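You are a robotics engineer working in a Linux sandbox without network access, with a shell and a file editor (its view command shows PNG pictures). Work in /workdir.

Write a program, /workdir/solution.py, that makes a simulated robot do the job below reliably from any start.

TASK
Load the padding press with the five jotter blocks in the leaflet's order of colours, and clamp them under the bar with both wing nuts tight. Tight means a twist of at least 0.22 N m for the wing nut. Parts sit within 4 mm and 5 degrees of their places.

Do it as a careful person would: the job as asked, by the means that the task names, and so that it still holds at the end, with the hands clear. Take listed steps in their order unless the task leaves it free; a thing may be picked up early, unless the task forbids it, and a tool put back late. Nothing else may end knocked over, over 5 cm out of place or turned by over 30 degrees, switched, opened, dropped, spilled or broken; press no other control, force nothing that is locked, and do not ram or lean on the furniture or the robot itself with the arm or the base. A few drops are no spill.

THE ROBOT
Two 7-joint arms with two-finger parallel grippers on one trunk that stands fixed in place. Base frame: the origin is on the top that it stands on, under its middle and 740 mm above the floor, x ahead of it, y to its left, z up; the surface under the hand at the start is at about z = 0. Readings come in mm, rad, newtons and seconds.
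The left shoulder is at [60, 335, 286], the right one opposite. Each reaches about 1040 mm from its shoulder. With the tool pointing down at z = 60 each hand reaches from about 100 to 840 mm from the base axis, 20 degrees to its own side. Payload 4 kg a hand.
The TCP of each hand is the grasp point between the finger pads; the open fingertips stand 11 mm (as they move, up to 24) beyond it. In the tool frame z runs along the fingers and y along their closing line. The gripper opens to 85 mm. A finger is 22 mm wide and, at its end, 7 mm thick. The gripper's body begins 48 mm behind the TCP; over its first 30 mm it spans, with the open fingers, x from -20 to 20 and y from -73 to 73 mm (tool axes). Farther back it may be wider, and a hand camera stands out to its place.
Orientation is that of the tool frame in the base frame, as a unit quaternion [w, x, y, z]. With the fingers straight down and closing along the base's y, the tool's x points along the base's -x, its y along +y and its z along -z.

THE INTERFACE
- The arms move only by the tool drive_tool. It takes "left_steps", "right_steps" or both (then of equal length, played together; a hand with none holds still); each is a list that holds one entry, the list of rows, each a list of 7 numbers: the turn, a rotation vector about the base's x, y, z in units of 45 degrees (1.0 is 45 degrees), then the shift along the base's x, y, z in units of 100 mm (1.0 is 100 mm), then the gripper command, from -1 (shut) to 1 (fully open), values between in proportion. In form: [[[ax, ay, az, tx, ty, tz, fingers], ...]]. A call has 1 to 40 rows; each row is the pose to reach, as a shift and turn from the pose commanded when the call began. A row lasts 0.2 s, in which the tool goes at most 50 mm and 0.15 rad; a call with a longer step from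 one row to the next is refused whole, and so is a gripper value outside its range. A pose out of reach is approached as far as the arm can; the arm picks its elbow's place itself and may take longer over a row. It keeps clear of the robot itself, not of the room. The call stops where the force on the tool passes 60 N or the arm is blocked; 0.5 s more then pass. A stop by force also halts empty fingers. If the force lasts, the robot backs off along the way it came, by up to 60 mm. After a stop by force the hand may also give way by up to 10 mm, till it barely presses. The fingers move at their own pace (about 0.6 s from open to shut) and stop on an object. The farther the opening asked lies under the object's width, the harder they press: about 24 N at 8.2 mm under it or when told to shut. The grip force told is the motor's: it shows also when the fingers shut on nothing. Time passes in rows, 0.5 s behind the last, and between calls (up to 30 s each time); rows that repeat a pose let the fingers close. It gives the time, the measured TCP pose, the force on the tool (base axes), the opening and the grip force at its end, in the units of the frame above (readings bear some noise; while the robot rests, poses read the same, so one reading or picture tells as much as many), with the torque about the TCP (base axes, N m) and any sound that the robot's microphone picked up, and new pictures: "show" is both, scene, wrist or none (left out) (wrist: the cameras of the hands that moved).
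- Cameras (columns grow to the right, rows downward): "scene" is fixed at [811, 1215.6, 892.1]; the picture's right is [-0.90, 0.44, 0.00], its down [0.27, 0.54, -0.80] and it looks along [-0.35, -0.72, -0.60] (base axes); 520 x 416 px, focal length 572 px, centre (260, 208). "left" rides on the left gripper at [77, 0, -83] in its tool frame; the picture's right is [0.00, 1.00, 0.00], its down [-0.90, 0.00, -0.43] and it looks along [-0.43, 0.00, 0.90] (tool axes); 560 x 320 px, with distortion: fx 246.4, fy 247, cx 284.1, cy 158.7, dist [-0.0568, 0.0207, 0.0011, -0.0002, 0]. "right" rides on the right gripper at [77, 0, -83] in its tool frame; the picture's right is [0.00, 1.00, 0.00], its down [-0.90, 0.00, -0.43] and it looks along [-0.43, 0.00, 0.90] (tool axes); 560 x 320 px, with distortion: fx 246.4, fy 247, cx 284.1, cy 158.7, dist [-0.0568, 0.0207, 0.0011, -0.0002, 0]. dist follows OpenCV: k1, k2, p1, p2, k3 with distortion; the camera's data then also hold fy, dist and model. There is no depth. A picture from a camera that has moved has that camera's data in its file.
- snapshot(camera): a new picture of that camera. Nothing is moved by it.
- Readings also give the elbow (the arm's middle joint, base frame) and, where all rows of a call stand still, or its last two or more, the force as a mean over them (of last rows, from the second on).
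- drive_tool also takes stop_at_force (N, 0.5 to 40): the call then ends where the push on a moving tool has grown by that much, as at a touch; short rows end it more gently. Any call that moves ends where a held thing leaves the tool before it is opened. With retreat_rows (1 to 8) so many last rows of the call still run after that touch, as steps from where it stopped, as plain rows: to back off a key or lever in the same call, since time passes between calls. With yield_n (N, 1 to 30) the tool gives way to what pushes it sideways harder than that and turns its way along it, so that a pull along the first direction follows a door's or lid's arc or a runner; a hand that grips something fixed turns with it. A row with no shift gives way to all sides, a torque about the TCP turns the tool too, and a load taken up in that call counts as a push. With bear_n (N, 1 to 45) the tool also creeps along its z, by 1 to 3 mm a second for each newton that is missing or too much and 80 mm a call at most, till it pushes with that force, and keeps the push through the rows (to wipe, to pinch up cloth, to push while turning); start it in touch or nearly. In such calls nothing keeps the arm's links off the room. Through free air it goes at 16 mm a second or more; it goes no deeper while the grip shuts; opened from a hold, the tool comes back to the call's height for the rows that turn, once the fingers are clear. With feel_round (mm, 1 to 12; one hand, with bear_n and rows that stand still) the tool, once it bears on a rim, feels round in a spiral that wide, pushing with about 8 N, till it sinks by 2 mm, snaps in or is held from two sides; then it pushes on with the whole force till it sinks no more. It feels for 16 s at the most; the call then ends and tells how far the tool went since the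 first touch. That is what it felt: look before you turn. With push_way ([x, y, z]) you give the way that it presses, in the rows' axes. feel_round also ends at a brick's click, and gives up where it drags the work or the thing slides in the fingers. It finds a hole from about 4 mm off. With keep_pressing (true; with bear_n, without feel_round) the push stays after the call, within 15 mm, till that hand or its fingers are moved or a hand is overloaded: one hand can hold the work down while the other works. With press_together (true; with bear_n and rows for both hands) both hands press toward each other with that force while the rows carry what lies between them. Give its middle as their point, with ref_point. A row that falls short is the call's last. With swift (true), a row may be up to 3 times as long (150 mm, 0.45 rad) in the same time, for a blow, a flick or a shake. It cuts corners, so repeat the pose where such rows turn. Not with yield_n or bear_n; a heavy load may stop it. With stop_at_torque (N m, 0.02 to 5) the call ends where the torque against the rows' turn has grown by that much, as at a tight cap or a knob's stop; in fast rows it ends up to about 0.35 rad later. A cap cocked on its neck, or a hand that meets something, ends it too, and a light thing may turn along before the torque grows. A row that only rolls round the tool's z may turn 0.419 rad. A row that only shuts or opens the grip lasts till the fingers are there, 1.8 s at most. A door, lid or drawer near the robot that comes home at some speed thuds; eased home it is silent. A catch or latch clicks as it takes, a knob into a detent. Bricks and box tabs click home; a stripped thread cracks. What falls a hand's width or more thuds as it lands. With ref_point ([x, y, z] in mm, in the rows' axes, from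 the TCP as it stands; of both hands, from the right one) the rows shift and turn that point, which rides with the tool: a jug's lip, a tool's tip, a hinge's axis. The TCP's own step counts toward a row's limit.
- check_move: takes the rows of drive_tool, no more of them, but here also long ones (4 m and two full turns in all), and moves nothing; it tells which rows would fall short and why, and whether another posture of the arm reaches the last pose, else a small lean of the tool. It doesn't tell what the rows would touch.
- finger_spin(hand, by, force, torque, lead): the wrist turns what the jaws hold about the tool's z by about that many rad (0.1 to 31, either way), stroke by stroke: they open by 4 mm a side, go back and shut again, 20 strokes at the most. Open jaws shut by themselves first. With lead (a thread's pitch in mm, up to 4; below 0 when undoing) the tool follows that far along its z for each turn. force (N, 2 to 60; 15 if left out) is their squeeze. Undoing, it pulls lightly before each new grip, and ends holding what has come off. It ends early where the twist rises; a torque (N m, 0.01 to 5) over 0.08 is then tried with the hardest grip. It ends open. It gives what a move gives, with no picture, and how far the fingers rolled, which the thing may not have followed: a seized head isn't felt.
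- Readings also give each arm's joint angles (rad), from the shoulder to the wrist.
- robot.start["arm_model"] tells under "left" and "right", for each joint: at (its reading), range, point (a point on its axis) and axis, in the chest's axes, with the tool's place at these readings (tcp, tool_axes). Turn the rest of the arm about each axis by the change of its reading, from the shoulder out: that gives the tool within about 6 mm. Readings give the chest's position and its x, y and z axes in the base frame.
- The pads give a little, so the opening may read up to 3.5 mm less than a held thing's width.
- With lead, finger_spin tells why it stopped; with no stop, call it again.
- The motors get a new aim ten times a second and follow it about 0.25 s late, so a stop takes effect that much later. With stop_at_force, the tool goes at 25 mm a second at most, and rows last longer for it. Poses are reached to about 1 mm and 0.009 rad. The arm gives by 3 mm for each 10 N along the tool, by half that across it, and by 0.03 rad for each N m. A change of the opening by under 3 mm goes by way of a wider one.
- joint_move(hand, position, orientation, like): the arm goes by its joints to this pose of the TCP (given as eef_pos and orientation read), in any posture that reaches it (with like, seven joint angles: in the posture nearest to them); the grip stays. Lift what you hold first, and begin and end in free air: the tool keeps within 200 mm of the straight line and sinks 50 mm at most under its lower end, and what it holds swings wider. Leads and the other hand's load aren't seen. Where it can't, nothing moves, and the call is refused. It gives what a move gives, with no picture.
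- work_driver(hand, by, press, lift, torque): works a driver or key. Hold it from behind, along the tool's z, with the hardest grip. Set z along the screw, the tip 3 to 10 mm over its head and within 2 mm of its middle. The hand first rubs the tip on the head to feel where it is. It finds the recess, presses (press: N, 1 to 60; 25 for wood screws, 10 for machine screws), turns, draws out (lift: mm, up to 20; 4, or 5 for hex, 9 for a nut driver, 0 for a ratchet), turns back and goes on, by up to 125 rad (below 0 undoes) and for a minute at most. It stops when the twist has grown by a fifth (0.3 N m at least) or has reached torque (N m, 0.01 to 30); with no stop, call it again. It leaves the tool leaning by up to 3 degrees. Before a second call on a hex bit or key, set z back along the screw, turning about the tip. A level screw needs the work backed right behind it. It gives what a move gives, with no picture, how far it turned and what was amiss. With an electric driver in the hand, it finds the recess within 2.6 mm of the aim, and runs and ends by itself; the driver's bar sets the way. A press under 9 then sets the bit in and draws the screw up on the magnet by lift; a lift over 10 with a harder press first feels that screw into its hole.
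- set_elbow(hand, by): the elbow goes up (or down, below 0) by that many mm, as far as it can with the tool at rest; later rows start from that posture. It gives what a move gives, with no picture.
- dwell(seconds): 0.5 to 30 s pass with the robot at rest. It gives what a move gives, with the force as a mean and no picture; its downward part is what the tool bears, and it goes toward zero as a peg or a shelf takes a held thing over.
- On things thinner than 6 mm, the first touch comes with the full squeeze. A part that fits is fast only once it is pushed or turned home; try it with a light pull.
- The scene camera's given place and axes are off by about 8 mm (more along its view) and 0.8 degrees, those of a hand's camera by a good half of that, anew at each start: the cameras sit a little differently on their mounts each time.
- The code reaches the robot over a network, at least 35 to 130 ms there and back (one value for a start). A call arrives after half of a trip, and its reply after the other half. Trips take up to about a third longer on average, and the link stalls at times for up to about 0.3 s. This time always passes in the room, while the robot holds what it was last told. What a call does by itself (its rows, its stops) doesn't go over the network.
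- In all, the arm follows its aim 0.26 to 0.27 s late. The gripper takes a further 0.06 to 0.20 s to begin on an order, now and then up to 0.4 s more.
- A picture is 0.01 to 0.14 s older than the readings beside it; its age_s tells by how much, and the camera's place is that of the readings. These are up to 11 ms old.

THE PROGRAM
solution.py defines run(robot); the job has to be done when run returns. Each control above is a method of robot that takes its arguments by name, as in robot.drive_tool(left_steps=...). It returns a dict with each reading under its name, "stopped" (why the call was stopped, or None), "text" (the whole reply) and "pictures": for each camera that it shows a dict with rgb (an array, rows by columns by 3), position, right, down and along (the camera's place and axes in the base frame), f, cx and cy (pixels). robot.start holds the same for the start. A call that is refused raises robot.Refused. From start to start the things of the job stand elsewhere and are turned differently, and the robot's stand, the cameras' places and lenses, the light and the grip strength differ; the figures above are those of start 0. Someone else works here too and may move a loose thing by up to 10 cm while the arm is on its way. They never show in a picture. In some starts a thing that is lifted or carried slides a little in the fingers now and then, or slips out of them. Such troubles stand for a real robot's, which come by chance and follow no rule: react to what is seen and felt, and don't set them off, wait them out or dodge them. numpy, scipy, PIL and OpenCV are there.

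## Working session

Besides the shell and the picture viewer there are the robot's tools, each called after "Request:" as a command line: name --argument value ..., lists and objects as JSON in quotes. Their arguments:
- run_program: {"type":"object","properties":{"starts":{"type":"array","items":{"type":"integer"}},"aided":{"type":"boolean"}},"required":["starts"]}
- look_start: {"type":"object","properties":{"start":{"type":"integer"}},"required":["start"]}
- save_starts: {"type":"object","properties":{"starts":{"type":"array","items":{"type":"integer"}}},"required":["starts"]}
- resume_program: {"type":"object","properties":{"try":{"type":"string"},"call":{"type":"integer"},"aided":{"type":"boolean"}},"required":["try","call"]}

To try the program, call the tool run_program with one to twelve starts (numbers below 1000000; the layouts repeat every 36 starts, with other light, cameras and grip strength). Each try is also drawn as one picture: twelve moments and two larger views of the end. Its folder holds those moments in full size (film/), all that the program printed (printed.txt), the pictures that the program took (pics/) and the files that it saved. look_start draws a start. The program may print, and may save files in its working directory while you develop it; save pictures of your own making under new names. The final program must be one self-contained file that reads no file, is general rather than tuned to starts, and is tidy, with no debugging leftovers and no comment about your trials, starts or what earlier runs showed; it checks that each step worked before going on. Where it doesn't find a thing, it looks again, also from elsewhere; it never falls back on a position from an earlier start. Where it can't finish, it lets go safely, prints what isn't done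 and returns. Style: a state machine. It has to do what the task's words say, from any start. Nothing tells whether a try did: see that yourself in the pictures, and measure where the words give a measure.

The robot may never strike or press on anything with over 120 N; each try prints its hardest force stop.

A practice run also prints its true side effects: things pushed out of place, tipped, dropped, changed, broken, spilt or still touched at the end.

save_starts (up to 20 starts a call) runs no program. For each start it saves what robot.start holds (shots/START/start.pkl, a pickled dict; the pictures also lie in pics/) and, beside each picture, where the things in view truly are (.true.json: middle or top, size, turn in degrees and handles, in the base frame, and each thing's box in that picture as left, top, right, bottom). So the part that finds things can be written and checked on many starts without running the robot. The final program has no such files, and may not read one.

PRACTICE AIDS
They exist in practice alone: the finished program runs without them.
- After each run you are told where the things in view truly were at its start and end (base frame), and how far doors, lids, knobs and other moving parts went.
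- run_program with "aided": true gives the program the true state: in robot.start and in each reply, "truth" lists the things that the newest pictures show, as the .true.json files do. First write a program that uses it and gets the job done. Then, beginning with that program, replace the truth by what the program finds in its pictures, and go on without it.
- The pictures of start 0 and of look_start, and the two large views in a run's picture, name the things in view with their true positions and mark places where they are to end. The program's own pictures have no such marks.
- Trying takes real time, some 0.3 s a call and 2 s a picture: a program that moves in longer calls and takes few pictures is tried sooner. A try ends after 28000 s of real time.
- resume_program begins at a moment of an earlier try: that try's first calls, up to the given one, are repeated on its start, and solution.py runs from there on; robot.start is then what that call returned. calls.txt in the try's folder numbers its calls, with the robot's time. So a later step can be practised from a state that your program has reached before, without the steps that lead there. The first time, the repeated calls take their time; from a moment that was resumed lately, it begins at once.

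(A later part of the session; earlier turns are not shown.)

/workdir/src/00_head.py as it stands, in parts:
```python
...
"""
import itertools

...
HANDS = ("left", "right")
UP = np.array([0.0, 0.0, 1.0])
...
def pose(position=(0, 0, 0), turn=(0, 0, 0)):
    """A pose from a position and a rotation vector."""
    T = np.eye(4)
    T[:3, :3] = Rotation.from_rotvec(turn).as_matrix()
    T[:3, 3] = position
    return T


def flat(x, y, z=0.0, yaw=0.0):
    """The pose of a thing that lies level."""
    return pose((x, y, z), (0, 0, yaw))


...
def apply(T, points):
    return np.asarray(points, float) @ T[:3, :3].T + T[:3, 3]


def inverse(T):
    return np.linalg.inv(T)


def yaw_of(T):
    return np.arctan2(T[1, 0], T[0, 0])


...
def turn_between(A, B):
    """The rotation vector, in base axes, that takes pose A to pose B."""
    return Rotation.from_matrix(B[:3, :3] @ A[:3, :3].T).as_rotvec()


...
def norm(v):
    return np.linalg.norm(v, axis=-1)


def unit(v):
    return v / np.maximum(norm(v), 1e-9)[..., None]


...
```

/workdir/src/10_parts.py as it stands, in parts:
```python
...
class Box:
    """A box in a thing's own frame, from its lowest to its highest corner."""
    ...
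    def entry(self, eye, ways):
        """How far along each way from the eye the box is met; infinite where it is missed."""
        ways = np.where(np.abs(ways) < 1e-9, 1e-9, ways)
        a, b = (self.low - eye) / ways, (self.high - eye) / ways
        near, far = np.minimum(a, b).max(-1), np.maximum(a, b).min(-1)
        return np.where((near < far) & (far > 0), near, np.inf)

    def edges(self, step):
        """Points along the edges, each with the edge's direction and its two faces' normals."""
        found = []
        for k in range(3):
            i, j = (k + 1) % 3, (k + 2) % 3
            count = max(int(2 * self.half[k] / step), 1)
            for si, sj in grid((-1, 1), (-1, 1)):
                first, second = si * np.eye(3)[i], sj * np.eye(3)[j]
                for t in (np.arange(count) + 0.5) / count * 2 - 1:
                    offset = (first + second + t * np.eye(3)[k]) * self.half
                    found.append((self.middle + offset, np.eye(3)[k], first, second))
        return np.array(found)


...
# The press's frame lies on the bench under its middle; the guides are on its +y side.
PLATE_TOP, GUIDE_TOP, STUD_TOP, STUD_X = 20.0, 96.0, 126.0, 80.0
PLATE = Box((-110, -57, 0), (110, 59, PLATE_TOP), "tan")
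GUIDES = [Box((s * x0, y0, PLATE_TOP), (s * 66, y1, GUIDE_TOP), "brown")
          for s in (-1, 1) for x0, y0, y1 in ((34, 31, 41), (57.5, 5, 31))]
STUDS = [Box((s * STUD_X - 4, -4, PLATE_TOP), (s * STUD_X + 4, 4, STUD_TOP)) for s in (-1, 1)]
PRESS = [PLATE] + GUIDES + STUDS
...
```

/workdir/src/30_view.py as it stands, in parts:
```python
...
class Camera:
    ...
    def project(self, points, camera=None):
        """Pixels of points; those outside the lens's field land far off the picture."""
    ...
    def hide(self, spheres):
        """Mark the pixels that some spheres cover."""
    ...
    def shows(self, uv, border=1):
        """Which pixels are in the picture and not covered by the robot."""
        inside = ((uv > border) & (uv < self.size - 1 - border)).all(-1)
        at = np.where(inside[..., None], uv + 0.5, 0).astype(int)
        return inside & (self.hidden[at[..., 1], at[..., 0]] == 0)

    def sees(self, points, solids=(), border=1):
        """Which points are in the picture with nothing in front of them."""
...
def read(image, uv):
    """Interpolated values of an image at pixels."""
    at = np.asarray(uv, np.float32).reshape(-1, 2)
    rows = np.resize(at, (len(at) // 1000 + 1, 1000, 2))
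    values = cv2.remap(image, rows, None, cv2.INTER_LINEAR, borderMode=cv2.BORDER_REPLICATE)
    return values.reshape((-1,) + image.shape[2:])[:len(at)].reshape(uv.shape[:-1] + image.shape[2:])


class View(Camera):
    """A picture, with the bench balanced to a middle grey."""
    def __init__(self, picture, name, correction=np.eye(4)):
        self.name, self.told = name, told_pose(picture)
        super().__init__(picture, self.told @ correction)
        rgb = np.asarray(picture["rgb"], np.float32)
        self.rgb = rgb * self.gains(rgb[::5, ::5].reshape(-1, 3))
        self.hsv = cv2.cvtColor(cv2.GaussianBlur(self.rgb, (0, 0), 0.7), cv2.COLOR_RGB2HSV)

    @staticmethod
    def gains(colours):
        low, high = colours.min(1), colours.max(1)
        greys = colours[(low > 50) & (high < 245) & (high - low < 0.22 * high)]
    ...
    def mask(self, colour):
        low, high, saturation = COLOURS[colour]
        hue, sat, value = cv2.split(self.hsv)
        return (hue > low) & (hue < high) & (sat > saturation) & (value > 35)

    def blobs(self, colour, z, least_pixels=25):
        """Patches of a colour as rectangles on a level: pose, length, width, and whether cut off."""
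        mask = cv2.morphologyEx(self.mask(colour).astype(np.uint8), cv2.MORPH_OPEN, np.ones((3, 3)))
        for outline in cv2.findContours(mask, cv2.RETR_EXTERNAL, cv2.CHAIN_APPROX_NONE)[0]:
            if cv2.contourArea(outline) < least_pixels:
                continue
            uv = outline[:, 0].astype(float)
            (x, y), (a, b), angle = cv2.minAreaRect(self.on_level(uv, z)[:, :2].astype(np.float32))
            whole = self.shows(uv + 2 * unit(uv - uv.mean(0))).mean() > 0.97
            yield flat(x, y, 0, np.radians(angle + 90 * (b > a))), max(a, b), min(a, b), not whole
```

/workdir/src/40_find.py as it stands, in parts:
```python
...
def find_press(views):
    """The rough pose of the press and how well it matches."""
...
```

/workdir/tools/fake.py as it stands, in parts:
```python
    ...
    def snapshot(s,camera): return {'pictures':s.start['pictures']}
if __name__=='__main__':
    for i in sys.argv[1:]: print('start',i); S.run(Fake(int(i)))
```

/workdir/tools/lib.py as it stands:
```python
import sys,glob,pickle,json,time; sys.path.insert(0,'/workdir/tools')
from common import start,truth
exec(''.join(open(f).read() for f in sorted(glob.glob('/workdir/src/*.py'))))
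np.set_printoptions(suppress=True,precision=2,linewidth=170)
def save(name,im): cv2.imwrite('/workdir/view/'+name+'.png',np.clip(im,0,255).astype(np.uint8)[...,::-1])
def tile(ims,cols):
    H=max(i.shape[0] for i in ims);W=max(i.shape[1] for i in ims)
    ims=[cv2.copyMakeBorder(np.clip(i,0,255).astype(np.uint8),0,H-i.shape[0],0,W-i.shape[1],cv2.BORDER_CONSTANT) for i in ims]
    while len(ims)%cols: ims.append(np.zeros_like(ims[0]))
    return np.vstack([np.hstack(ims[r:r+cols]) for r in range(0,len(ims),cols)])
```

```bash
cd /workdir; ls runs/; ls runs/008_* | head -40; cat tools/common.py; cat > tools/t.py <<'E'
from lib import *
import sys
d=sorted(glob.glob('runs/008_*'))
for f in d:
    S=pickle.load(open(f+'/shots.pkl','rb')); print(f,[(s[0],s[1]) for s in S])
S=pickle.load(open(d[0]+'/shots.pkl','rb'))
save('a',tile([s[2]['rgb'] for s in S if s[0]=='press'][:6],2))
E
python3 tools/t.py
```

```text
002_start1
004_start0
005_start0
006_start0
007_start0
008_start0
008_start11
008_start25
008_start3
008_start35
008_start4
runs/008_start0:
calls.txt
film
film.png
pics
printed.txt
shots.pkl
solution.py

runs/008_start11:
calls.txt
film
film.png
pics
printed.txt
shots.pkl
solution.py

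runs/008_start25:
calls.txt
film
film.png
pics
printed.txt
shots.pkl
solution.py

runs/008_start3:
calls.txt
film
film.png
pics
printed.txt
shots.pkl
solution.py

runs/008_start35:
calls.txt
film
film.png
import numpy as np, cv2, pickle, json
from scipy.spatial.transform import Rotation as Rot
def cam_R(p): 
    R=np.array([p['right'],p['down'],p['along']],float)
    u,_,v=np.linalg.svd(R); return u@v
def K_of(p): return np.array([[p['f'],0,p['cx']],[0,p.get('fy',p['f']),p['cy']],[0,0,1.]])
def D_of(p): return np.array(p.get('dist',np.zeros(5)),float)
def project(p,X):
    X=np.atleast_2d(np.array(X,float)); c=(X-np.array(p['position']))@cam_R(p).T
    x=c[:,0]/c[:,2]; y=c[:,1]/c[:,2]; k1,k2,p1,p2,k3=D_of(p); r2=x*x+y*y
    g=1+k1*r2+k2*r2*r2+k3*r2**3
    xd=x*g+2*p1*x*y+p2*(r2+2*x*x); yd=y*g+p1*(r2+2*y*y)+2*p2*x*y
    return np.stack([p['f']*xd+p['cx'],p.get('fy',p['f'])*yd+p['cy']],1)
def rays(p,uv):
    uv=np.atleast_2d(np.array(uv,float))
    n=cv2.undistortPoints(uv.reshape(-1,1,2),K_of(p),D_of(p)).reshape(-1,2)
    return np.c_[n,np.ones(len(n))]@cam_R(p)
def on_plane(p,uv,z=0):
    d=rays(p,uv); o=np.array(p['position']); return o+d*((z-o[2])/d[:,2])[:,None]
def start(i): return pickle.load(open(f'/workdir/shots/{i}/start.pkl','rb'))
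def truth(i): return json.load(open(f'/workdir/shots/{i}/pics/000_scene.true.json'))['things']
runs/008_start0 [('start', 'scene'), ('start', 'right'), ('start', 'left'), ('leaflet', 'right'), ('press', 'right'), ('press', 'right'), ('press', 'right'), ('press', 'right'), ('survey', 'right'), ('survey', 'right'), ('survey', 'right'), ('press', 'left'), ('press', 'left'), ('press', 'left'), ('press', 'left'), ('survey', 'left'), ('survey', 'left'), ('survey', 'left')]
runs/008_start11 [('start', 'scene'), ('start', 'right'), ('start', 'left'), ('leaflet', 'left'), ('press', 'left'), ('press', 'left'), ('press', 'left'), ('press', 'left'), ('survey', 'left'), ('survey', 'left'), ('survey', 'left'), ('press', 'right'), ('press', 'right'), ('press', 'right'), ('press', 'right'), ('survey', 'right'), ('survey', 'right'), ('survey', 'right')]
runs/008_start25 [('start', 'scene'), ('start', 'right'), ('start', 'left'), ('leaflet', 'left'), ('press', 'left'), ('press', 'left'), ('press', 'left'), ('press', 'left'), ('survey', 'left'), ('survey', 'left'), ('survey', 'left'), ('press', 'right'), ('press', 'right'), ('press', 'right'), ('press', 'right'), ('survey', 'right'), ('survey', 'right'), ('survey', 'right')]
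runs/008_start3 [('start', 'scene'), ('start', 'right'), ('start', 'left'), ('leaflet', 'right'), ('press', 'right'), ('press', 'right'), ('press', 'right'), ('press', 'right'), ('survey', 'right'), ('survey', 'right'), ('survey', 'right'), ('press', 'left'), ('press', 'left'), ('press', 'left'), ('press', 'left'), ('survey', 'left'), ('survey', 'left'), ('survey', 'left')]
runs/008_start35 [('start', 'scene'), ('start', 'right'), ('start', 'left'), ('leaflet', 'right'), ('press', 'right'), ('press', 'right'), ('press', 'right'), ('press', 'right'), ('survey', 'right'), ('survey', 'right'), ('survey', 'right'), ('press', 'left'), ('press', 'left'), ('press', 'left'), ('press', 'left'), ('survey', 'left'), ('survey', 'left'), ('survey', 'left')]
runs/008_start4 [('start', 'scene'), ('start', 'right'), ('start', 'left'), ('leaflet', 'right'), ('press', 'right'), ('press', 'right'), ('press', 'right'), ('press', 'right'), ('survey', 'right'), ('survey', 'right'), ('survey', 'right'), ('press', 'left'), ('press', 'left'), ('press', 'left'), ('press', 'left'), ('survey', 'left'), ('survey', 'left'), ('survey', 'left')]
```

View /workdir/view/a.png

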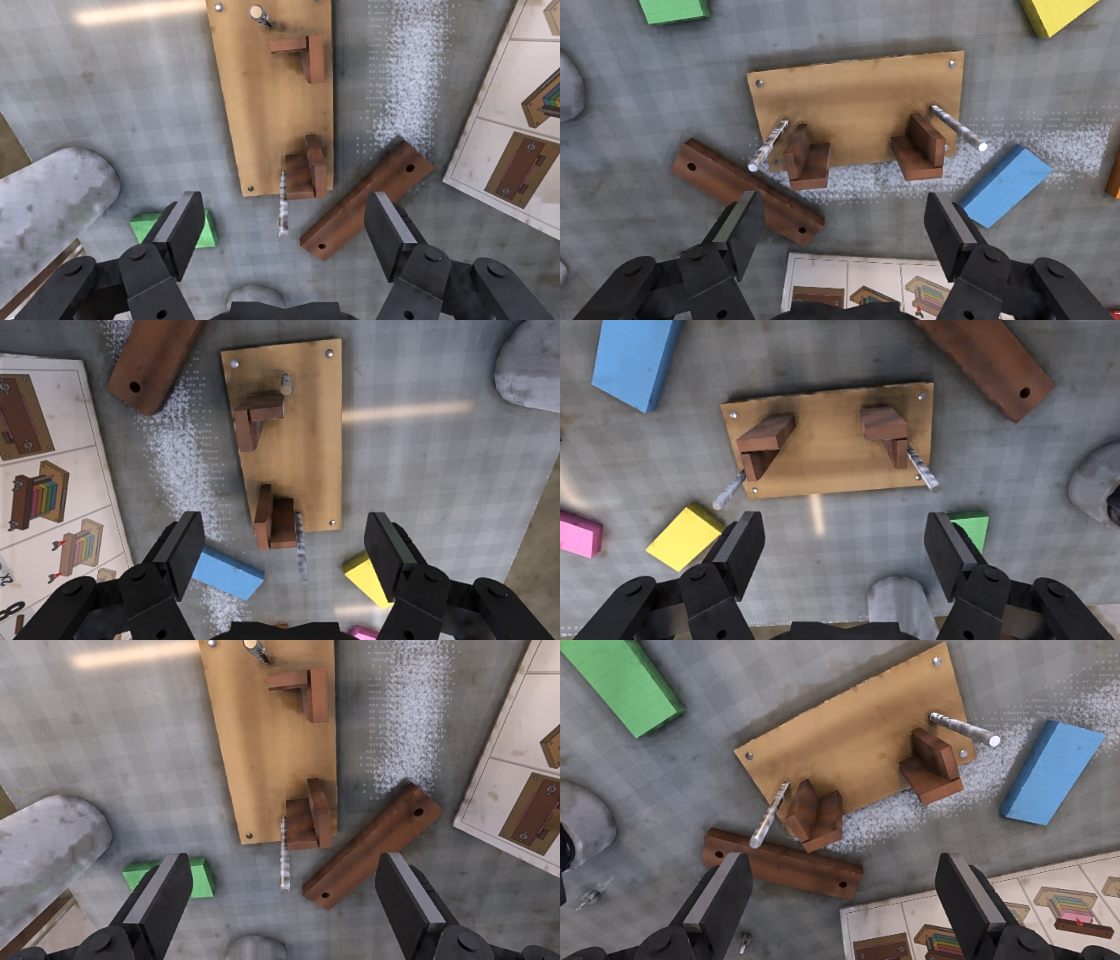

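```bash
cd /workdir; cat > tools/t.py <<'E'
from lib import *
S=pickle.load(open('runs/008_start0/shots.pkl','rb'))
P=[s[2]['rgb'] for s in S if s[0]=='press']
a=cv2.resize(P[1][35:205,160:440],None,fx=4,fy=4,interpolation=cv2.INTER_CUBIC)
b=cv2.resize(P[3][45:205,140:420],None,fx=4,fy=4,interpolation=cv2.INTER_CUBIC)
save('a',tile([a,b],1))
E
python3 tools/t.py
```

```text
(no output)
```

View /workdir/view/a.png

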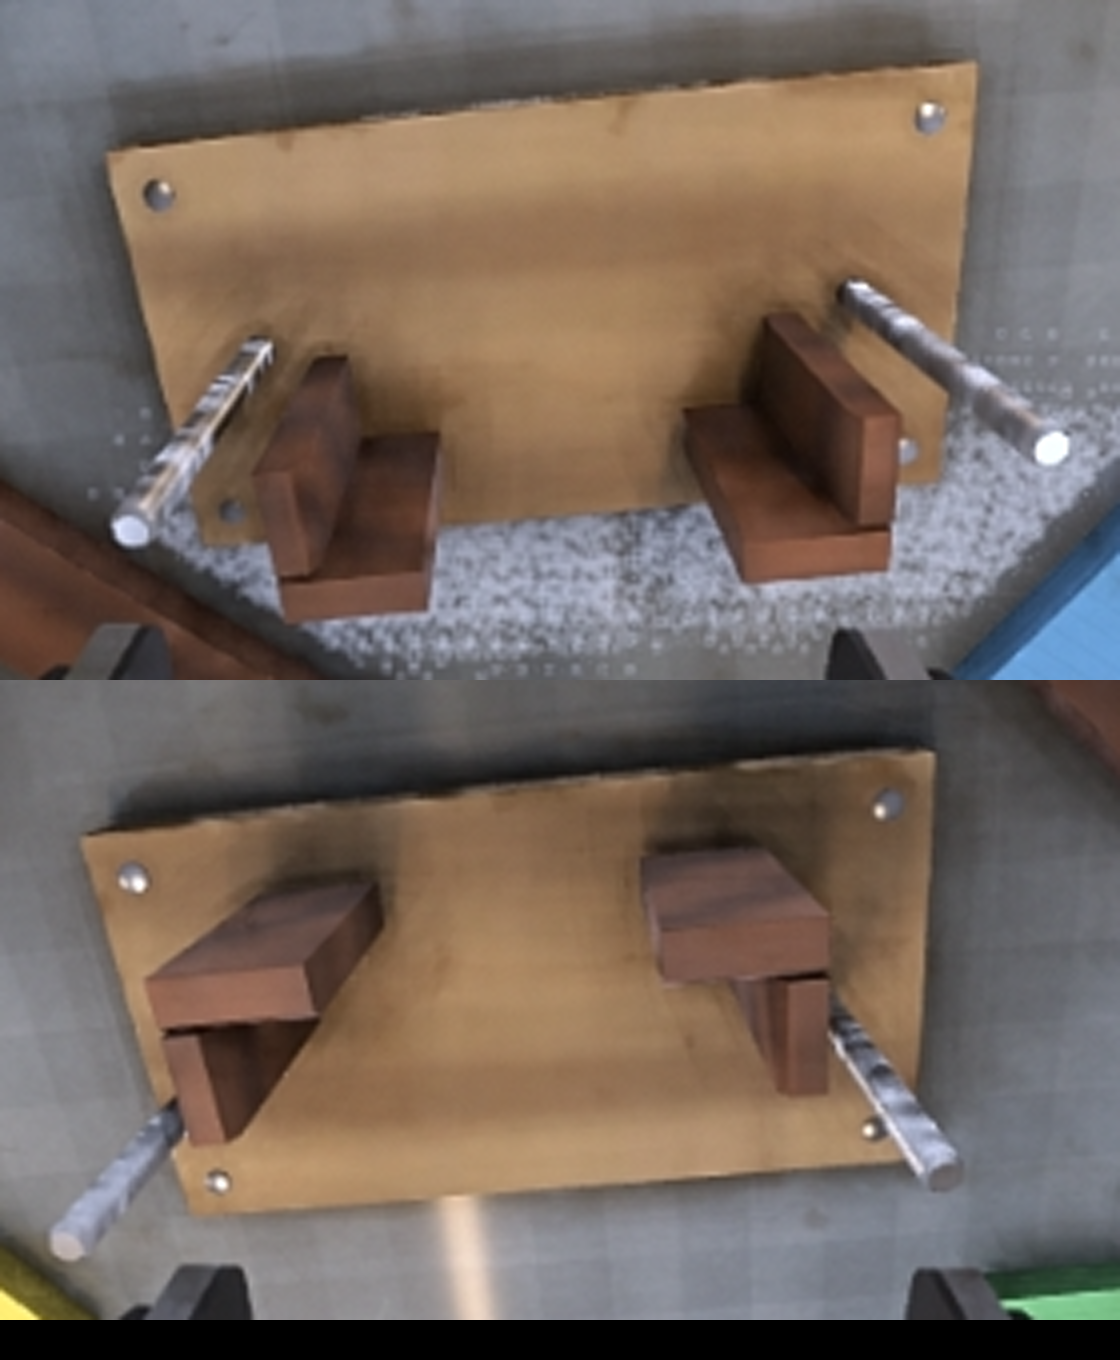

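```bash
cd /workdir; python3 - <<'E'
import json
t=json.load(open('shots/0/pics/000_scene.true.json')); print(json.dumps(t)[:900])
E
cat > tools/dims.py <<'E'
from lib import *
def opp(v):
    r,g,b=cv2.split(v.rgb); return np.dstack([(r+g+b)/3,r-g,(r+g)/2-b])
def model(d):
    plate=Box((-d['px'],-d['py0'],0),(d['px'],d['py1'],d['pz']))
    G=[Box((s*d['bx0'],d['by0'],d['pz']),(s*d['bx1'],d['by1'],d['gz'])) for s in (-1,1)]
    G+=[Box((s*d['sx0'],d['sy0'],d['pz']),(s*d['sx1'],d['sy1'],d['sz'])) for s in (-1,1)]
    return [plate]+G
D0=dict(px=110,py0=57,py1=59,pz=20,bx0=34,bx1=66,by0=31,by1=41,gz=96,sx0=57.5,sx1=65.5,sy0=5,sy1=30,sz=96,stx=80,str=4,stz=126)
def unit_edges():
    out=[]
    for k,b in enumerate(model(D0)):
        e=b.edges(4.0); u=(e[:,0]-b.middle)/b.half
        keep=(u[:,2]>-0.99) if k else (u[:,2]>0.99)
        out+= [(k,u[i],e[i,1],e[i,2],e[i,3]) for i in np.where(keep)[0]]
    return [np.array([o[j] for o in out]) for j in range(5)]
K,U,W,N1,N2=unit_edges()
def pts(d,eye):
    B=model(d); P=np.array([b.middle for b in B])[K]+U*np.array([b.half for b in B])[K]
    S=[];Wd=[]
    for s in (-1,1):
        c=np.array([s*d['stx'],0,0]); to=unit((eye-c)*(1,1,0)); side=np.cross(UP,to)
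        for sg in (-1,1):
            for t in np.linspace(.08,.95,22): S.append(c+sg*d['str']*side+UP*(d['pz']+t*(d['stz']-d['pz']))); Wd.append(UP)
        for a in np.linspace(-1.0,1.0,7):
            r=-to*np.cos(a)+side*np.sin(a); S.append(c+d['str']*r+UP*d['stz']); Wd.append(np.cross(UP,r))
    return np.vstack([P,S]),np.vstack([W,Wd])
def trace(v,cam,T,d,reach):
    eye=apply(inverse(T),cam[:3,3]); P,Wd=pts(d,eye); n=len(K)
    f1=((eye-P[:n])*N1).sum(1); f2=((eye-P[:n])*N2).sum(1)
    ok=np.r_[np.maximum(f1,f2)>0,np.ones(len(P)-n,bool)]
    out=np.r_[P[:n]+.3*(N1+N2),P[n:]]
    for b in model(d): ok&=b.entry(eye,out-eye)>0.995
    for s in (-1,1): ok[:n]&=Box((s*80-5,-5,20),(s*80+5,5,127)).entry(eye,out[:n]-eye)>0.995
    uv=v.project(apply(T,P),cam); tg=v.project(apply(T,P+Wd),cam)-uv; ok&=norm(tg)>0.2; tg=unit(tg); nr=tg[:,::-1]*(1,-1)
    ok&=v.shows(uv,4)
    idx=np.where(ok)[0]; uv,tg,nr=uv[idx],tg[idx],nr[idx]
    s=np.arange(-reach-.5,reach+.6,.25)
    sm=read(v.opp,uv[:,None,None]+s[:,None,None]*nr[:,None,None]+np.array([-1.5,0,1.5])[:,None]*tg[:,None,None]).mean(2)
    g=norm(sm[:,4:]-sm[:,:-4]); s=s[2:-2]
    k=(g*np.exp(-.5*(s/reach)**2)).argmax(1)
    w=np.maximum(g-0.5*g[np.arange(len(k)),k][:,None],0)*(np.abs(s-s[k][:,None])<1.3)
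    off=(w*s).sum(1)/(w.sum(1)+1e-9); st=g[np.arange(len(k)),k]
    good=(st>4)&(k>0)&(k<len(s)-1)
    return idx[good],nr[good],((uv*nr).sum(1)+off)[good],np.minimum(st[good]/20,1)
def solve(views,T,d,free,reaches,focal=False):
    names=sorted({v.name for v in views}); x=np.zeros(3+7*len(names)+len(free))
    def un(x):
        dd=dict(d); 
        for k,f in enumerate(free): dd[f]+=x[3+7*len(names)+k]
        return T@flat(x[0],x[1],0,x[2]/100),{n:pose(x[3+7*i:6+7*i],x[6+7*i:9+7*i]/100) for i,n in enumerate(names)},dd,{n:1+x[9+7*i]/100 for i,n in enumerate(names)}
    sig=np.r_[100,100,100,np.tile([4,4,4,.8,.8,.8,1 if focal else 1e-3],len(names)),np.full(len(free),30)]
    for reach in reaches:
        Tn,C,dd,F=un(x); M=[trace(v,v.told@C[v.name],Tn,dd,reach) for v in views]
        def res(x):
            Tn,C,dd,F=un(x); R=[]
            for v,(idx,nr,o,w) in zip(views,M):
                cam=v.told@C[v.name]; P,_=pts(dd,apply(inverse(Tn),cam[:3,3]))
                uv=(v.project(apply(Tn,P[idx]),cam)-v.centre)*F[v.name]+v.centre
                R.append(((uv*nr).sum(1)-o))
            return np.concatenate(R)
        w0=np.concatenate([m[3] for m in M]); r=res(x); J=np.stack([(res(x+e*1e-2)-r)/1e-2 for e in np.eye(len(x))],1)
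        dx=np.zeros(len(x))
        for it in range(8):
            rr=r+J@dx; w=w0/(1+(rr/(0.2*reach))**2)/4
            dx=np.linalg.solve(J.T@(J*w[:,None])+np.diag(1/sig**2),-J.T@(w*r)-x/sig**2)
        x=x+dx
    r=res(x); return un(x),x,r
def load(i):
    S=pickle.load(open(f'runs/008_start{i}/shots.pkl','rb')); V=[]
    for tag,name,p,sp,rd in S:
        v=View(p,name); v.hide(sp); v.opp=opp(v); v.tag=tag; V.append(v)
    return V
def draw(v,cam,T,d,z=3):
    im=cv2.resize(np.clip(v.rgb,0,255).astype(np.uint8),None,fx=z,fy=z,interpolation=cv2.INTER_CUBIC)
    idx,*_=trace(v,cam,T,d,2); P,_=pts(d,apply(inverse(T),cam[:3,3])); uv=(v.project(apply(T,P[idx]),cam)+.5)*z-.5
    for u in uv: cv2.circle(im,tuple((u*16).round().astype(int)),16,(0,255,0),-1,cv2.LINE_AA,4)
    lo=np.maximum(uv.min(0)-20,0).astype(int); hi=(uv.max(0)+20).astype(int)
    return im[lo[1]:hi[1],lo[0]:hi[0]]
if __name__=='__main__':
    for i in (0,3,4,11,25,35):
        V=load(i); P=[v for v in V if v.tag=='press']; T,sc=find_press(P)
        (T,C,d,F),x,r=solve(P,T,D0,[],(10,8,6,4))
        (T,C,d,F),x,r=solve(P,T,D0,list(D0),(8,6,4,3,2,2,2),focal=False)
        print(i,T[:2,3],np.degrees(yaw_of(T)).round(2),x[3:17],'med',np.median(abs(r)).round(2),len(r)); print('   ',' '.join(f'{k}={v:.1f}' for k,v in d.items()))
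        if i==0: save('a',tile([draw(v,v.told@C[v.name],T,d) for v in (P[1],P[3],P[5])],1))
E
time python3 tools/dims.py
```

```text
{"time_s": 0.0, "things": [{"name": "jotter block", "centre": [513.0, 239.0, 8.0], "size": [110.0, 55.0, 16.0], "yaw": -83.0, "tilt": 0, "foot_top_z": [0.0, 16.0], "box": [172, 226, 215, 266]}, {"name": "jotter block", "centre": [67.0, 194.0, 8.0], "size": [110.0, 55.0, 16.0], "yaw": -44.0, "tilt": 0, "foot_top_z": [0.0, 16.0], "box": [322, 175, 363, 198]}, {"name": "jotter block", "centre": [376.0, 432.0, 8.0], "size": [110.0, 55.0, 16.0], "yaw": 81.0, "tilt": 0, "foot_top_z": [0.0, 16.0], "box": [264, 258, 305, 303]}, {"name": "jotter block", "centre": [615.0, 385.0, 8.0], "size": [110.0, 55.0, 16.0], "yaw": 140.0, "tilt": 0, "foot_top_z": [0.0, 16.0], "box": [142, 285, 201, 318]}, {"name": "jotter block", "centre": [528.0, 535.0, 8.0], "size": [110.0, 55.0, 16.0], "yaw": 12.0, "tilt": 0, "foot_top_z": [0.0, 16.0], "box": [208, 314, 271, 364]}, {"name": "pressing bar", "centre": [267.0
0 [301.81 195.54] -135.25 [ 0.81 -4.54  6.34  0.1  -0.22  0.81  0.   -0.64  2.04 -7.49 -0.24  0.41 -0.66 -0.  ] med 0.58 2788
    px=109.6 py0=58.6 py1=65.9 pz=48.2 bx0=34.1 bx1=67.4 by0=30.6 by1=41.2 gz=88.6 sx0=58.7 sx1=66.7 sy0=3.6 sy1=30.0 sz=89.4 stx=82.0 str=4.0 stz=116.7
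3 [225.88  -0.31] -89.95 [-1.84  0.79  0.98  0.08 -0.    0.5  -0.   -0.15  2.07 -1.75 -0.38  0.15 -0.23 -0.  ] med 0.38 3053
    px=108.4 py0=54.0 py1=59.3 pz=16.2 bx0=33.0 bx1=64.4 by0=29.6 by1=39.4 gz=94.1 sx0=55.8 sx1=64.5 sy0=4.0 sy1=29.8 sz=94.2 stx=78.3 str=3.8 stz=121.8
4 [ 53.4  123.74] 134.85 [-3.77 -1.23 -3.97  0.13  0.32 -0.04 -0.   -2.21  4.59  3.87 -0.89 -0.08  0.26  0.  ] med 0.38 2951
    px=110.1 py0=54.1 py1=61.2 pz=15.2 bx0=33.9 bx1=65.9 by0=30.3 by1=41.0 gz=93.5 sx0=57.4 sx1=66.1 sy0=5.0 sy1=30.8 sz=93.7 stx=79.9 str=2.2 stz=124.8
11 [300.32 195.01] -135.03 [ 3.22 -4.67  1.07  0.53  0.16  0.15 -0.    3.87  1.06 -3.31 -0.17  0.36  0.3  -0.  ] med 0.38 2992
    px=109.5 py0=53.9 py1=60.3 pz=15.1 bx0=34.1 bx1=65.7 by0=29.4 by1=41.2 gz=92.4 sx0=57.0 sx1=65.1 sy0=4.1 sy1=30.5 sz=93.6 stx=79.3 str=2.4 stz=116.2
25 [300.18  74.31] 179.96 [-3.29 -6.34 -1.6   0.18 -0.23  0.73  0.   -0.2   1.95  0.25 -0.14  0.66 -0.3  -0.  ] med 0.31 3068
    px=111.8 py0=55.9 py1=60.9 pz=6.2 bx0=34.6 bx1=66.9 by0=29.0 by1=40.9 gz=85.6 sx0=58.0 sx1=66.2 sy0=3.5 sy1=30.2 sz=87.3 stx=81.1 str=4.0 stz=114.6
35 [ 301.05 -194.87] -45.04 [-4.42 -1.09 -2.    0.11  0.44 -0.28  0.    0.93  0.51 -0.94  0.15 -0.27 -0.04  0.  ] med 0.37 3009
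    px=110.4 py0=55.4 py1=60.6 pz=16.7 bx0=33.7 bx1=66.2 by0=29.0 by1=40.7 gz=94.0 sx0=57.8 sx1=65.8 sy0=4.0 sy1=30.7 sz=95.1 stx=80.7 str=3.6 stz=123.4
real	0m56.495s
user	1m0.231s
sys	0m0.528s
```

View /workdir/view/a.png

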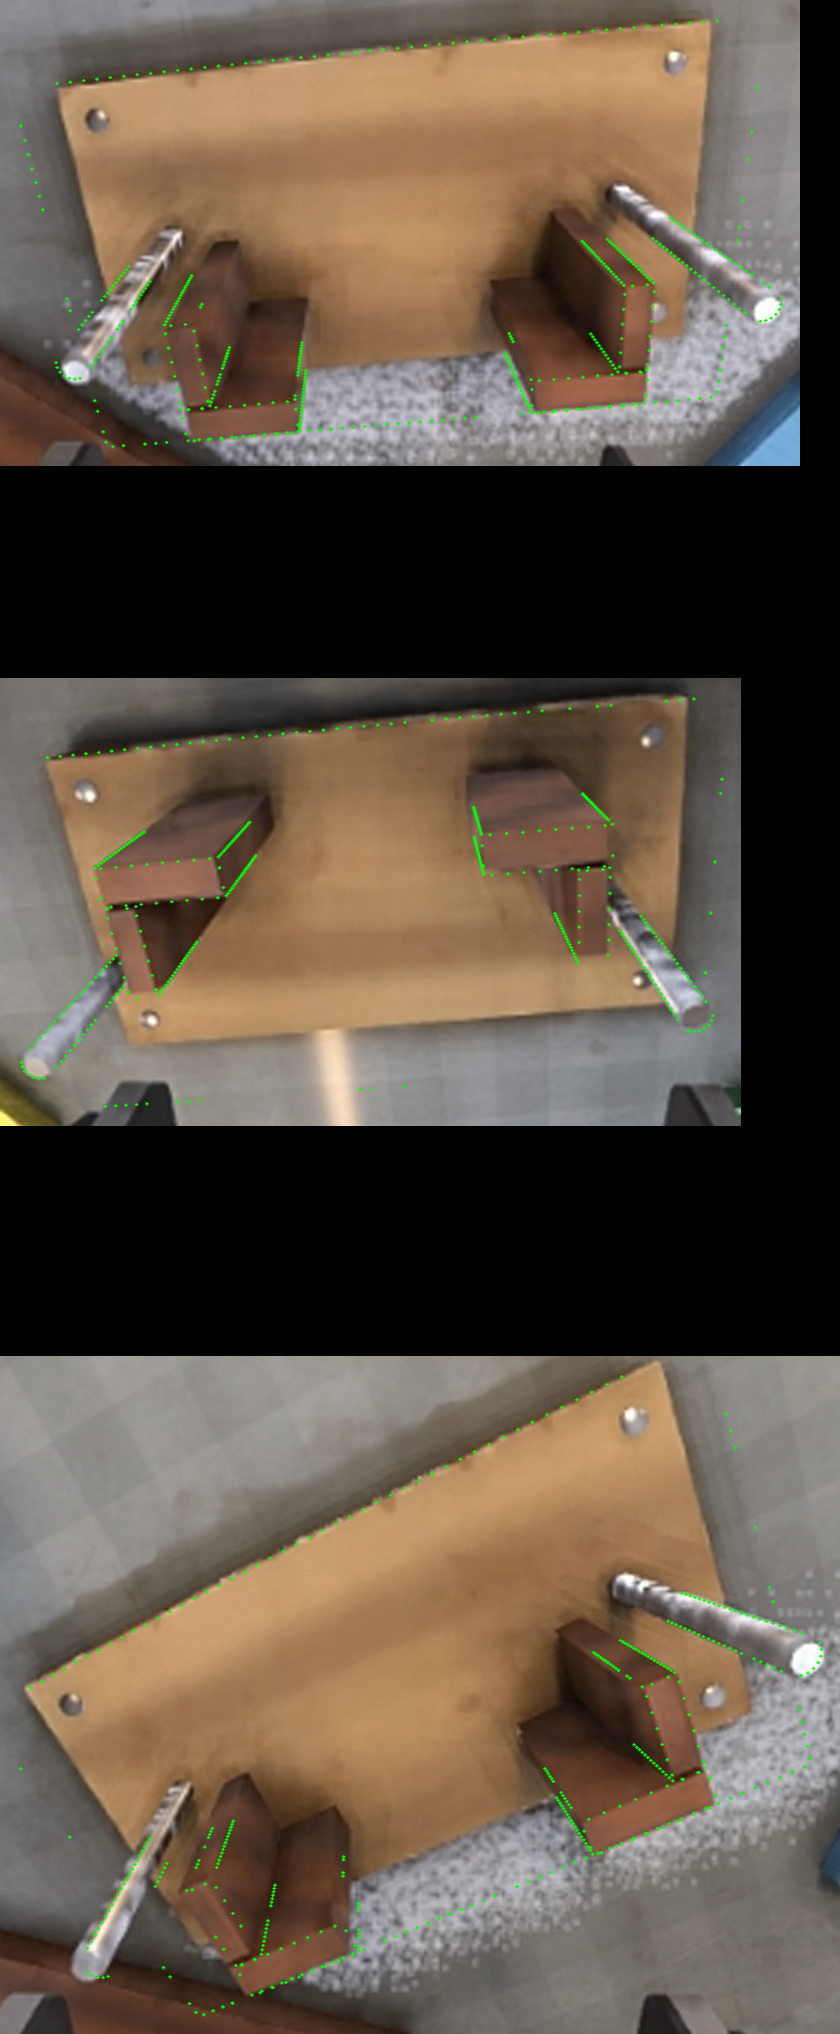

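```bash
cd /workdir; cat > tools/dims2.py <<'E'
from dims import *
import dims
D0.update(px=110,py0=55,py1=61,pz=16,bx0=34,bx1=66,by0=29,by1=41,gz=94,sx0=58,sx1=66,sy0=4,sy1=30,sz=94,stx=80,str=4,stz=124)
def solve2(views,T,d,free,reaches,lens=0,x0=None,perview=0):
    names=sorted({v.name for v in views}); L=11; nb=3+L*len(names)+len(free); x=np.zeros(nb+(6*len(views) if perview else 0))
    if x0 is not None: x[:3+L*len(names)]=x0[:3+L*len(names)]
    def un(x):
        dd=dict(d)
        for k,f in enumerate(free): dd[f]+=x[3+L*len(names)+k]
        C={n:x[3+L*i:3+L*i+L] for i,n in enumerate(names)}
        for j,v in enumerate(views):
            c=C[v.name]
            if not hasattr(v,'f0'): v.f0,v.c0,v.d0=v.focal.copy(),v.centre.copy(),v.dist.copy()
            v.pose=v.told@pose(c[:3],c[3:6]/100); v.focal=v.f0*(1+c[6:8]/100); v.centre=v.c0+c[8:10]; v.dist=v.d0+np.r_[c[10]/100,0,0,0,0]
            if perview: e=x[nb+6*j:nb+6*j+6]; v.pose=v.pose@pose(e[:3],e[3:]/100)
        return T@flat(x[0],x[1],0,x[2]/100),dd
    sig=np.r_[100,100,100,np.tile(np.r_[4,4,4,.8,.8,.8,np.array([1,1,3,3,1])*(lens or 1e-4)],len(names)),np.full(len(free),10),np.tile([1,1,1,.3,.3,.3],len(views) if perview else 0)]
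    for reach in reaches:
        Tn,dd=un(x); M=[trace(v,v.pose,Tn,dd,reach) for v in views]
        def res(x):
            Tn,dd=un(x); R=[]
            for v,(idx,nr,o,w) in zip(views,M):
                P,_=pts(dd,apply(inverse(Tn),v.eye)); R.append(((v.project(apply(Tn,P[idx]))*nr).sum(1)-o))
            return np.concatenate(R)
        w0=np.concatenate([m[3] for m in M]); r=res(x); J=np.stack([(res(x+e*1e-2)-r)/1e-2 for e in np.eye(len(x))],1)
        dx=np.zeros(len(x))
        for it in range(8):
            rr=r+J@dx; w=w0/(1+(rr/(0.2*reach))**2)
            dx=np.linalg.solve(J.T@(J*w[:,None])+np.diag(1/sig**2),-J.T@(w*r)-x/sig**2)
        x=x+dx
    r=res(x); return un(x),x,r
if __name__=='__main__':
  for i in (0,3,4,11,25,35):
    V=load(i); P=[v for v in V if v.tag=='press']; T0,sc=find_press(P)
    (T,d),x,r=solve2(P,T0,D0,[],(12,12,10,8,6,4,3,2,2)); print(i,T[:2,3],np.degrees(yaw_of(T)).round(2),'med',np.median(abs(r)).round(2)); print('  ',x[3:9],x[14:20])
    (T,d),x,r=solve2(P,T0,D0,list(D0),(3,2,2),1,x); print('  lens',T[:2,3],np.degrees(yaw_of(T)).round(2),'med',np.median(abs(r)).round(2)); print('  ',x[3:14],x[14:25])
    print('   ',' '.join(f'{k}={v:.1f}' for k,v in d.items()))
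    if i==0: save('a',tile([draw(v,v.pose,T,d) for v in (P[1],P[3])],1))
E
time python3 tools/dims2.py
```

```text
0 [301.88 195.19] -134.89 med 0.56
   [ 1.6  -2.4   5.69  0.35 -0.51  0.85] [ -0.37   4.44 -11.09  -0.53   0.27  -0.73]
  lens [302.38 195.21] -134.58 med 0.44
   [ 1.49 -4.24  4.62 -0.11 -0.52  0.78  0.11  0.11 -0.2   0.94  1.59] [-1.05  2.01 -8.41 -0.12  0.43 -1.11 -0.46 -0.28 -0.45 -1.2  -0.33]
    px=113.1 py0=56.9 py1=62.1 pz=22.2 bx0=34.5 bx1=67.2 by0=29.0 by1=41.2 gz=89.0 sx0=58.5 sx1=66.9 sy0=3.7 sy1=31.0 sz=89.7 stx=81.7 str=4.0 stz=118.2
3 [225.44  -0.26] -90.05 med 0.42
   [-2.14  1.02 -3.47 -0.02  0.06  0.72] [ 0.56  2.44 -8.03 -0.49 -0.1  -0.24]
  lens [225.72  -0.25] -90.06 med 0.36
   [-2.18  1.59 -0.56 -0.14 -0.71  0.68 -0.44 -0.51 -2.12  1.17  0.17] [ 0.03  2.06 -3.16 -0.5   0.4  -0.07 -0.62 -0.3   0.83 -0.01 -0.31]
    px=109.5 py0=54.6 py1=59.9 pz=16.0 bx0=33.3 bx1=65.0 by0=29.8 by1=39.9 gz=94.6 sx0=56.3 sx1=65.2 sy0=4.0 sy1=30.1 sz=94.7 stx=79.1 str=3.8 stz=122.8
4 [ 52.93 123.27] 134.82 med 0.41
   [-4.12 -0.22 -4.91  0.29  0.45 -0.01] [-3.05  5.8   2.64 -0.67  0.16  0.49]
  lens [ 52.95 123.25] 134.8 med 0.33
   [-3.9  -1.8  -5.71 -0.41  0.74  0.07 -0.76 -0.35  1.05  0.62  0.23] [-3.09  3.95  4.01  0.25 -0.6   0.4  -0.95 -0.58 -2.03 -3.98 -0.12]
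    px=110.9 py0=55.4 py1=60.6 pz=16.3 bx0=34.4 bx1=66.6 by0=29.6 by1=40.5 gz=93.8 sx0=57.8 sx1=66.6 sy0=4.0 sy1=30.3 sz=94.1 stx=81.3 str=4.0 stz=120.4
11 [300.41 194.88] -135.11 med 0.54
   [ 3.4  -3.95 -1.54  0.58  0.17 -0.09] [ 1.55  1.67 -5.81 -0.12  0.91  1.37]
  lens [300.6  194.86] -135.11 med 0.37
   [ 3.46 -6.52  0.38  0.55  0.2   0.23 -0.56 -0.48  0.27 -0.82 -0.54] [ 2.35 -0.21 -5.98 -0.27  0.15  1.49 -0.38 -0.12 -1.17  0.26  0.8 ]
    px=112.1 py0=55.7 py1=61.1 pz=11.1 bx0=34.8 bx1=67.2 by0=29.5 by1=41.5 gz=89.7 sx0=58.0 sx1=66.8 sy0=3.9 sy1=30.3 sz=90.8 stx=82.0 str=3.5 stz=119.1
25 [300.04  74.71] 179.85 med 0.48
   [-3.06 -4.18 -6.77 -0.06 -0.3   0.85] [ 0.5   5.45 -5.36 -0.15  0.44 -0.48]
  lens [300.28  74.54] 179.86 med 0.3
   [-3.32 -6.98 -4.57  0.8  -0.22  0.89  0.72  0.73  0.   -2.27 -0.07] [-0.48  1.86  0.03 -0.43  0.38 -0.18 -0.55 -0.61 -0.98  0.58 -0.08]
    px=112.6 py0=56.3 py1=61.4 pz=5.8 bx0=34.9 bx1=67.4 by0=29.3 by1=41.3 gz=85.5 sx0=58.4 sx1=66.9 sy0=3.6 sy1=30.5 sz=87.1 stx=81.7 str=4.0 stz=114.9
35 [ 300.73 -194.91] -45.04 med 0.37
   [-3.85 -1.66 -0.77  0.03  0.27 -0.33] [ 0.89 -0.   -0.59  0.02 -0.23 -0.22]
  lens [ 301.15 -195.34] -44.69 med 0.33
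   [-5.22 -1.94 -2.52  0.26  0.27 -0.86 -0.5  -0.35 -1.39 -1.69 -1.44] [ 0.55  0.67 -4.33  0.54 -0.12 -0.58  0.21  0.14 -0.22 -1.29  1.09]
    px=111.2 py0=55.5 py1=61.2 pz=17.7 bx0=33.9 bx1=66.7 by0=29.3 by1=41.2 gz=95.0 sx0=58.4 sx1=66.4 sy0=4.2 sy1=31.0 sz=95.8 stx=81.4 str=3.7 stz=124.2
real	1m1.482s
user	1m9.318s
sys	0m0.429s
```

View /workdir/view/a.png

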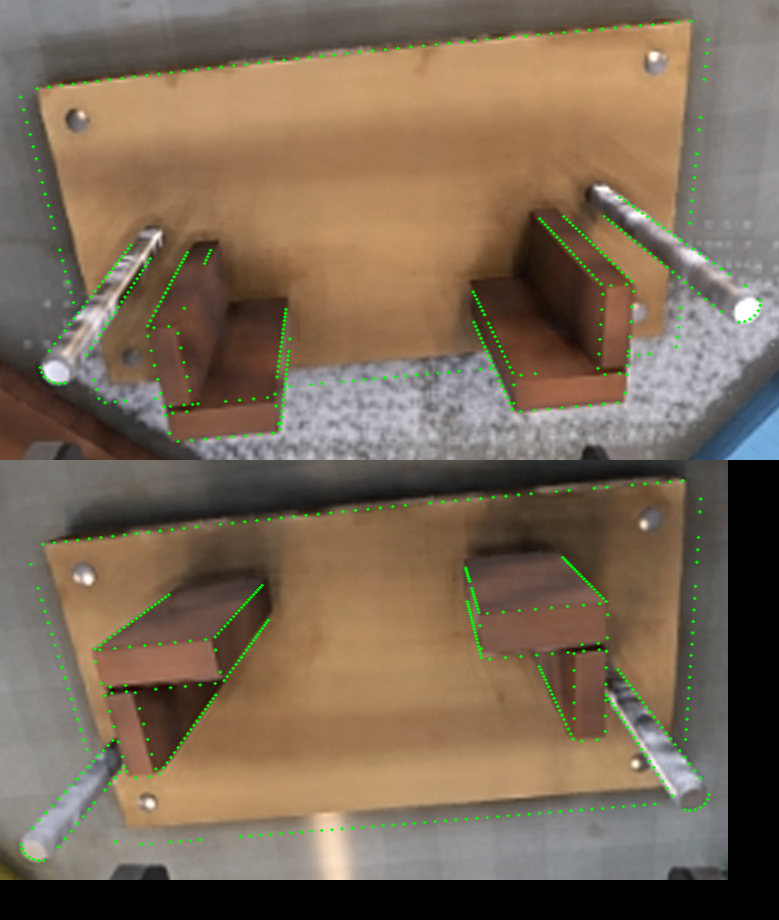

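```bash
cd /workdir; cat > src/35_fit.py <<'E'


# ---------------------------------------------------------------- fitting shapes to edges

ROUGH, FINE = (14, 14, 10, 7, 5), (3, 2, 2)


def edge_marks(view, T, box, reach, solids):
    """Where a picture shows a box's edges, within reach pixels of where they are expected.

    A long reach goes by the outline of the box's colour, a short one by any sharp step.
    Gives the edge points, the ways across them in the picture, the places along those, and weights.
    """
    points, along, first, second = box.edges(4.0).transpose(1, 0, 2)
    to_eye = unit(apply(inverse(T), view.eye) - points)
    a, b = (to_eye * first).sum(1), (to_eye * second).sum(1)
    rough = reach > max(FINE)
    keep = (a * b < 0) if rough else (np.maximum(a, b) > 0.05) & (points[:, 2] > box.low[2])
    keep &= view.sees(apply(T, points + 0.3 * (first + second)), solids, 3)
    points, along, outward = points[keep], along[keep], (first + second)[keep]
    uv = view.project(apply(T, points))
    tangent = view.project(apply(T, points + along)) - uv
    weight, tangent = np.minimum(norm(tangent), 1.0), unit(tangent)
    across = tangent[:, ::-1] * (1, -1)
    across *= np.sign(((view.project(apply(T, points + outward)) - uv) * across).sum(1))[:, None]
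    if not len(points):
        return points, across, weight, weight
    steps = np.linspace(-reach - 1, reach + 1, 45)
    strip = uv[:, None, None] + steps[:, None, None] * across[:, None, None] + [[-1.5], [0], [1.5]] * tangent[:, None, None]
    if rough:
        profile = read(view.patch(box.colour), strip).mean(2)
        strength = np.maximum(profile[:, :-4] - profile[:, 4:], 0) * 2 * view.shows(strip[:, 4:, 1])
    else:
        profile = read(view.tones, strip).mean(2)
        strength = norm(profile[:, :-8] - profile[:, 8:]) / 20
    steps = steps[(45 - strength.shape[1]) // 2:][:strength.shape[1]]
    peak = (strength * np.exp(-0.5 * (steps / reach) ** 2)).argmax(1)
    height = strength[np.arange(len(peak)), peak]
    crest = np.maximum(strength - height[:, None] / 2, 0) * (np.abs(steps - steps[peak, None]) < 1.3)
    place = (uv * across).sum(1) + crest @ steps / (crest.sum(1) + 1e-9)
    found = (height > 0.25) & (peak > 0) & (peak < len(steps) - 1)
    return points, across, place, weight * np.minimum(height, 1) * found + 1e-9


def fit(views, boxes, T, spread, solids=(), reaches=ROUGH + FINE, mount_spread=np.zeros(6)):
    """Move a shape from pose T until its edges lie on those in the views.

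    The spreads tell how far off the pose and the cameras' common mount may be, in their own axes.
    Gives the pose, the change of the mount, and the share and the number of edge points that agree.
    """
    spread, x = np.r_[spread, mount_spread], np.zeros(12)
    free, cameras = np.flatnonzero(spread), [view.pose for view in views]

    def poses(x):
        change = x * spread
        return T @ pose(change[:3], change[3:6]), pose(change[6:9], change[9:])

    def misses(x):
        thing, mount = poses(x)
        return np.concatenate([(view.project(apply(thing, points), camera @ mount) * across).sum(1) - place
                               for view, camera, (points, across, place, _) in zip(views, cameras, marks)])

    for reach in reaches:
        thing = poses(x)[0]
        hiding = list(solids) + [(thing, box) for box in boxes]
        marks = [[np.concatenate(part) for part in zip(*[edge_marks(view, thing, box, reach, hiding)
                                                         for box in boxes if box.colour])] for view in views]
        trust, miss = np.concatenate([mark[3] for mark in marks]), misses(x)
        J = np.array([(misses(x + 1e-3 * np.eye(12)[k]) - miss) / 1e-3 for k in free]).T
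        step = np.zeros(len(free))
        for scale in reach * np.geomspace(1, 0.25, 8):
            weight = trust / (scale ** 2 + (miss + J @ step) ** 2) / 4
            step = np.linalg.solve(J.T @ (J * weight[:, None]) + np.eye(len(free)), -J.T @ (weight * miss) - x[free])
        x[free] += step
        for view, camera in zip(views, cameras):
            view.pose = camera @ poses(x)[1]
    agree = (np.abs(misses(x)) < 1.0) & (trust > 0.05)
    return *poses(x), agree.sum() / max(len(agree), 1), agree.sum()
E
python3 - <<'E'
import re
p='/workdir/src/30_view.py'; s=open(p).read()
s=s.replace('''cv2.COLOR_RGB2HSV)
''','''cv2.COLOR_RGB2HSV)
        red, green, blue = cv2.split(self.rgb)
        self.tones = np.dstack([(red + green + blue) / 3, red - green, (red + green) / 2 - blue])
        self.patches = {}
''')
s=s.replace('''    def blobs(self''','''    def patch(self, colour):
        """A colour's mask with soft edges."""
        if colour not in self.patches:
            self.patches[colour] = cv2.GaussianBlur(self.mask(colour).astype(np.float32), (0, 0), 0.8)
        return self.patches[colour]

    def blobs(self''')
open(p,'w').write(s)
p='/workdir/src/10_parts.py'; s=open(p).read()
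s=s.replace('''    def edges(self, step):
        """Points along the edges, each with the edge's direction and its two faces' normals."""
        found = []''','''    @functools.lru_cache(maxsize=None)
    def edges(self, step):
        """Points along the edges, each with the edge's direction and its two faces' normals."""
        found = []''')
s=s.replace('''20.0, 96.0, 126.0, 80.0''','''16.0, 94.0, 124.0, 80.0''').replace('Box((-110, -57, 0), (110, 59, PLATE_TOP), "tan")','Box((-110, -55, 0), (110, 61, PLATE_TOP), "tan")').replace('((34, 31, 41), (57.5, 5, 31))','((34, 29.5, 41), (57.5, 4, 30))')
open(p,'w').write(s)
p='/workdir/src/00_head.py'; s=open(p).read()
s=s.replace('import itertools','import functools\nimport itertools'); open(p,'w').write(s)
E
cat >> tools/lib.py <<'E'
def load(run):
    S=pickle.load(open(f'/workdir/runs/{run}/shots.pkl','rb')); V=[]
    for tag,name,p,sp,rd in S:
        v=View(p,name); v.hide(sp); v.tag=tag; v.rd=rd; v.pic=p; V.append(v)
    return V
def overlay(v,things,z=3,crop=True):
    im=cv2.resize(np.clip(v.rgb,0,255).astype(np.uint8),None,fx=z,fy=z,interpolation=cv2.INTER_CUBIC); al=[]
    for T,b in things:
        P=edge_marks(v,T,b,2,things)[0]; uv=(v.project(apply(T,P))+.5)*z-.5; al+=list(uv)
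        for u in uv: cv2.circle(im,tuple((u*16).round().astype(int)),14,(255,0,0),-1,cv2.LINE_AA,4)
    if not crop or not al: return im
    uv=np.array(al); lo=np.maximum(uv.min(0)-25,0).astype(int); hi=(uv.max(0)+25).astype(int)
    return im[lo[1]:hi[1],lo[0]:hi[0]]
E
cat > tools/t.py <<'E'
from lib import *
for i in (0,3,4,11,25,35):
    V=load(f'008_start{i}')
    for h in HANDS:
        P=[v for v in V if v.tag=='press' and v.name==h]; T0,sc=find_press(P); t=time.time()
        T,C,share,n=fit(P,PRESS,T0,(20,20,0,0,0,.15),mount_spread=(4,4,7,.01,.01,.01))
        print(i,h,T[:2,3],np.degrees(yaw_of(T)).round(2),C[:3,3],np.degrees(turn_between(np.eye(4),C)),'%.2f'%share,n,'%.1fs'%(time.time()-t))
    if i==0: save('a',tile([overlay(v,[(T,b) for b in PRESS]) for v in (P[1],P[3])],1))
E
python3 tools/t.py
```

```text
0 left [300.02 195.5 ] -135.13 [ 0.14 -2.84  6.85] [-0.05  0.17  0.12] 0.82 1150 0.8s
0 right [302.44 195.2 ] -135.29 [  0.83   3.47 -10.48] [-0.46 -0.14 -0.04] 0.82 1158 0.8s
3 left [225.35  -0.02] -89.82 [-1.96  0.36 -3.22] [-0.15  0.03  0.16] 0.78 1153 0.7s
3 right [225.51  -1.07] -90.41 [ 0.24  1.44 -7.03] [-0.45 -0.07  0.23] 0.76 1126 0.5s
4 left [ 53.44 123.75] 134.67 [-3.93 -1.32 -5.99] [-0.06  0.21  0.1 ] 0.85 1267 0.7s
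4 right [ 52.58 123.12] 135.24 [-2.44  5.69  3.53] [-0.34  0.03 -0.15] 0.86 1184 0.7s
11 left [300.72 194.62] -134.9 [ 3.11 -4.59 -1.62] [ 0.2   0.15 -0.05] 0.82 1228 0.6s
11 right [299.32 195.53] -134.55 [ 0.03  1.51 -6.48] [-0.09  1.01 -0.05] 0.81 1190 0.6s
25 left [299.89  75.41] -179.84 [-3.24 -4.1  -7.54] [-0.05 -0.1   0.2 ] 0.84 1204 0.6s
25 right [300.14  74.15] 179.61 [ 0.22  4.73 -5.14] [-0.24  0.24  0.13] 0.83 1132 0.5s
35 left [ 300.3  -194.82] -45.0 [-4.43 -2.04 -0.94] [-0.04  0.25 -0.08] 0.85 1119 0.5s
35 right [ 302.   -195.56] -44.95 [1.17 0.41 1.85] [ 0.16 -0.16 -0.29] 0.85 1112 0.6s
```

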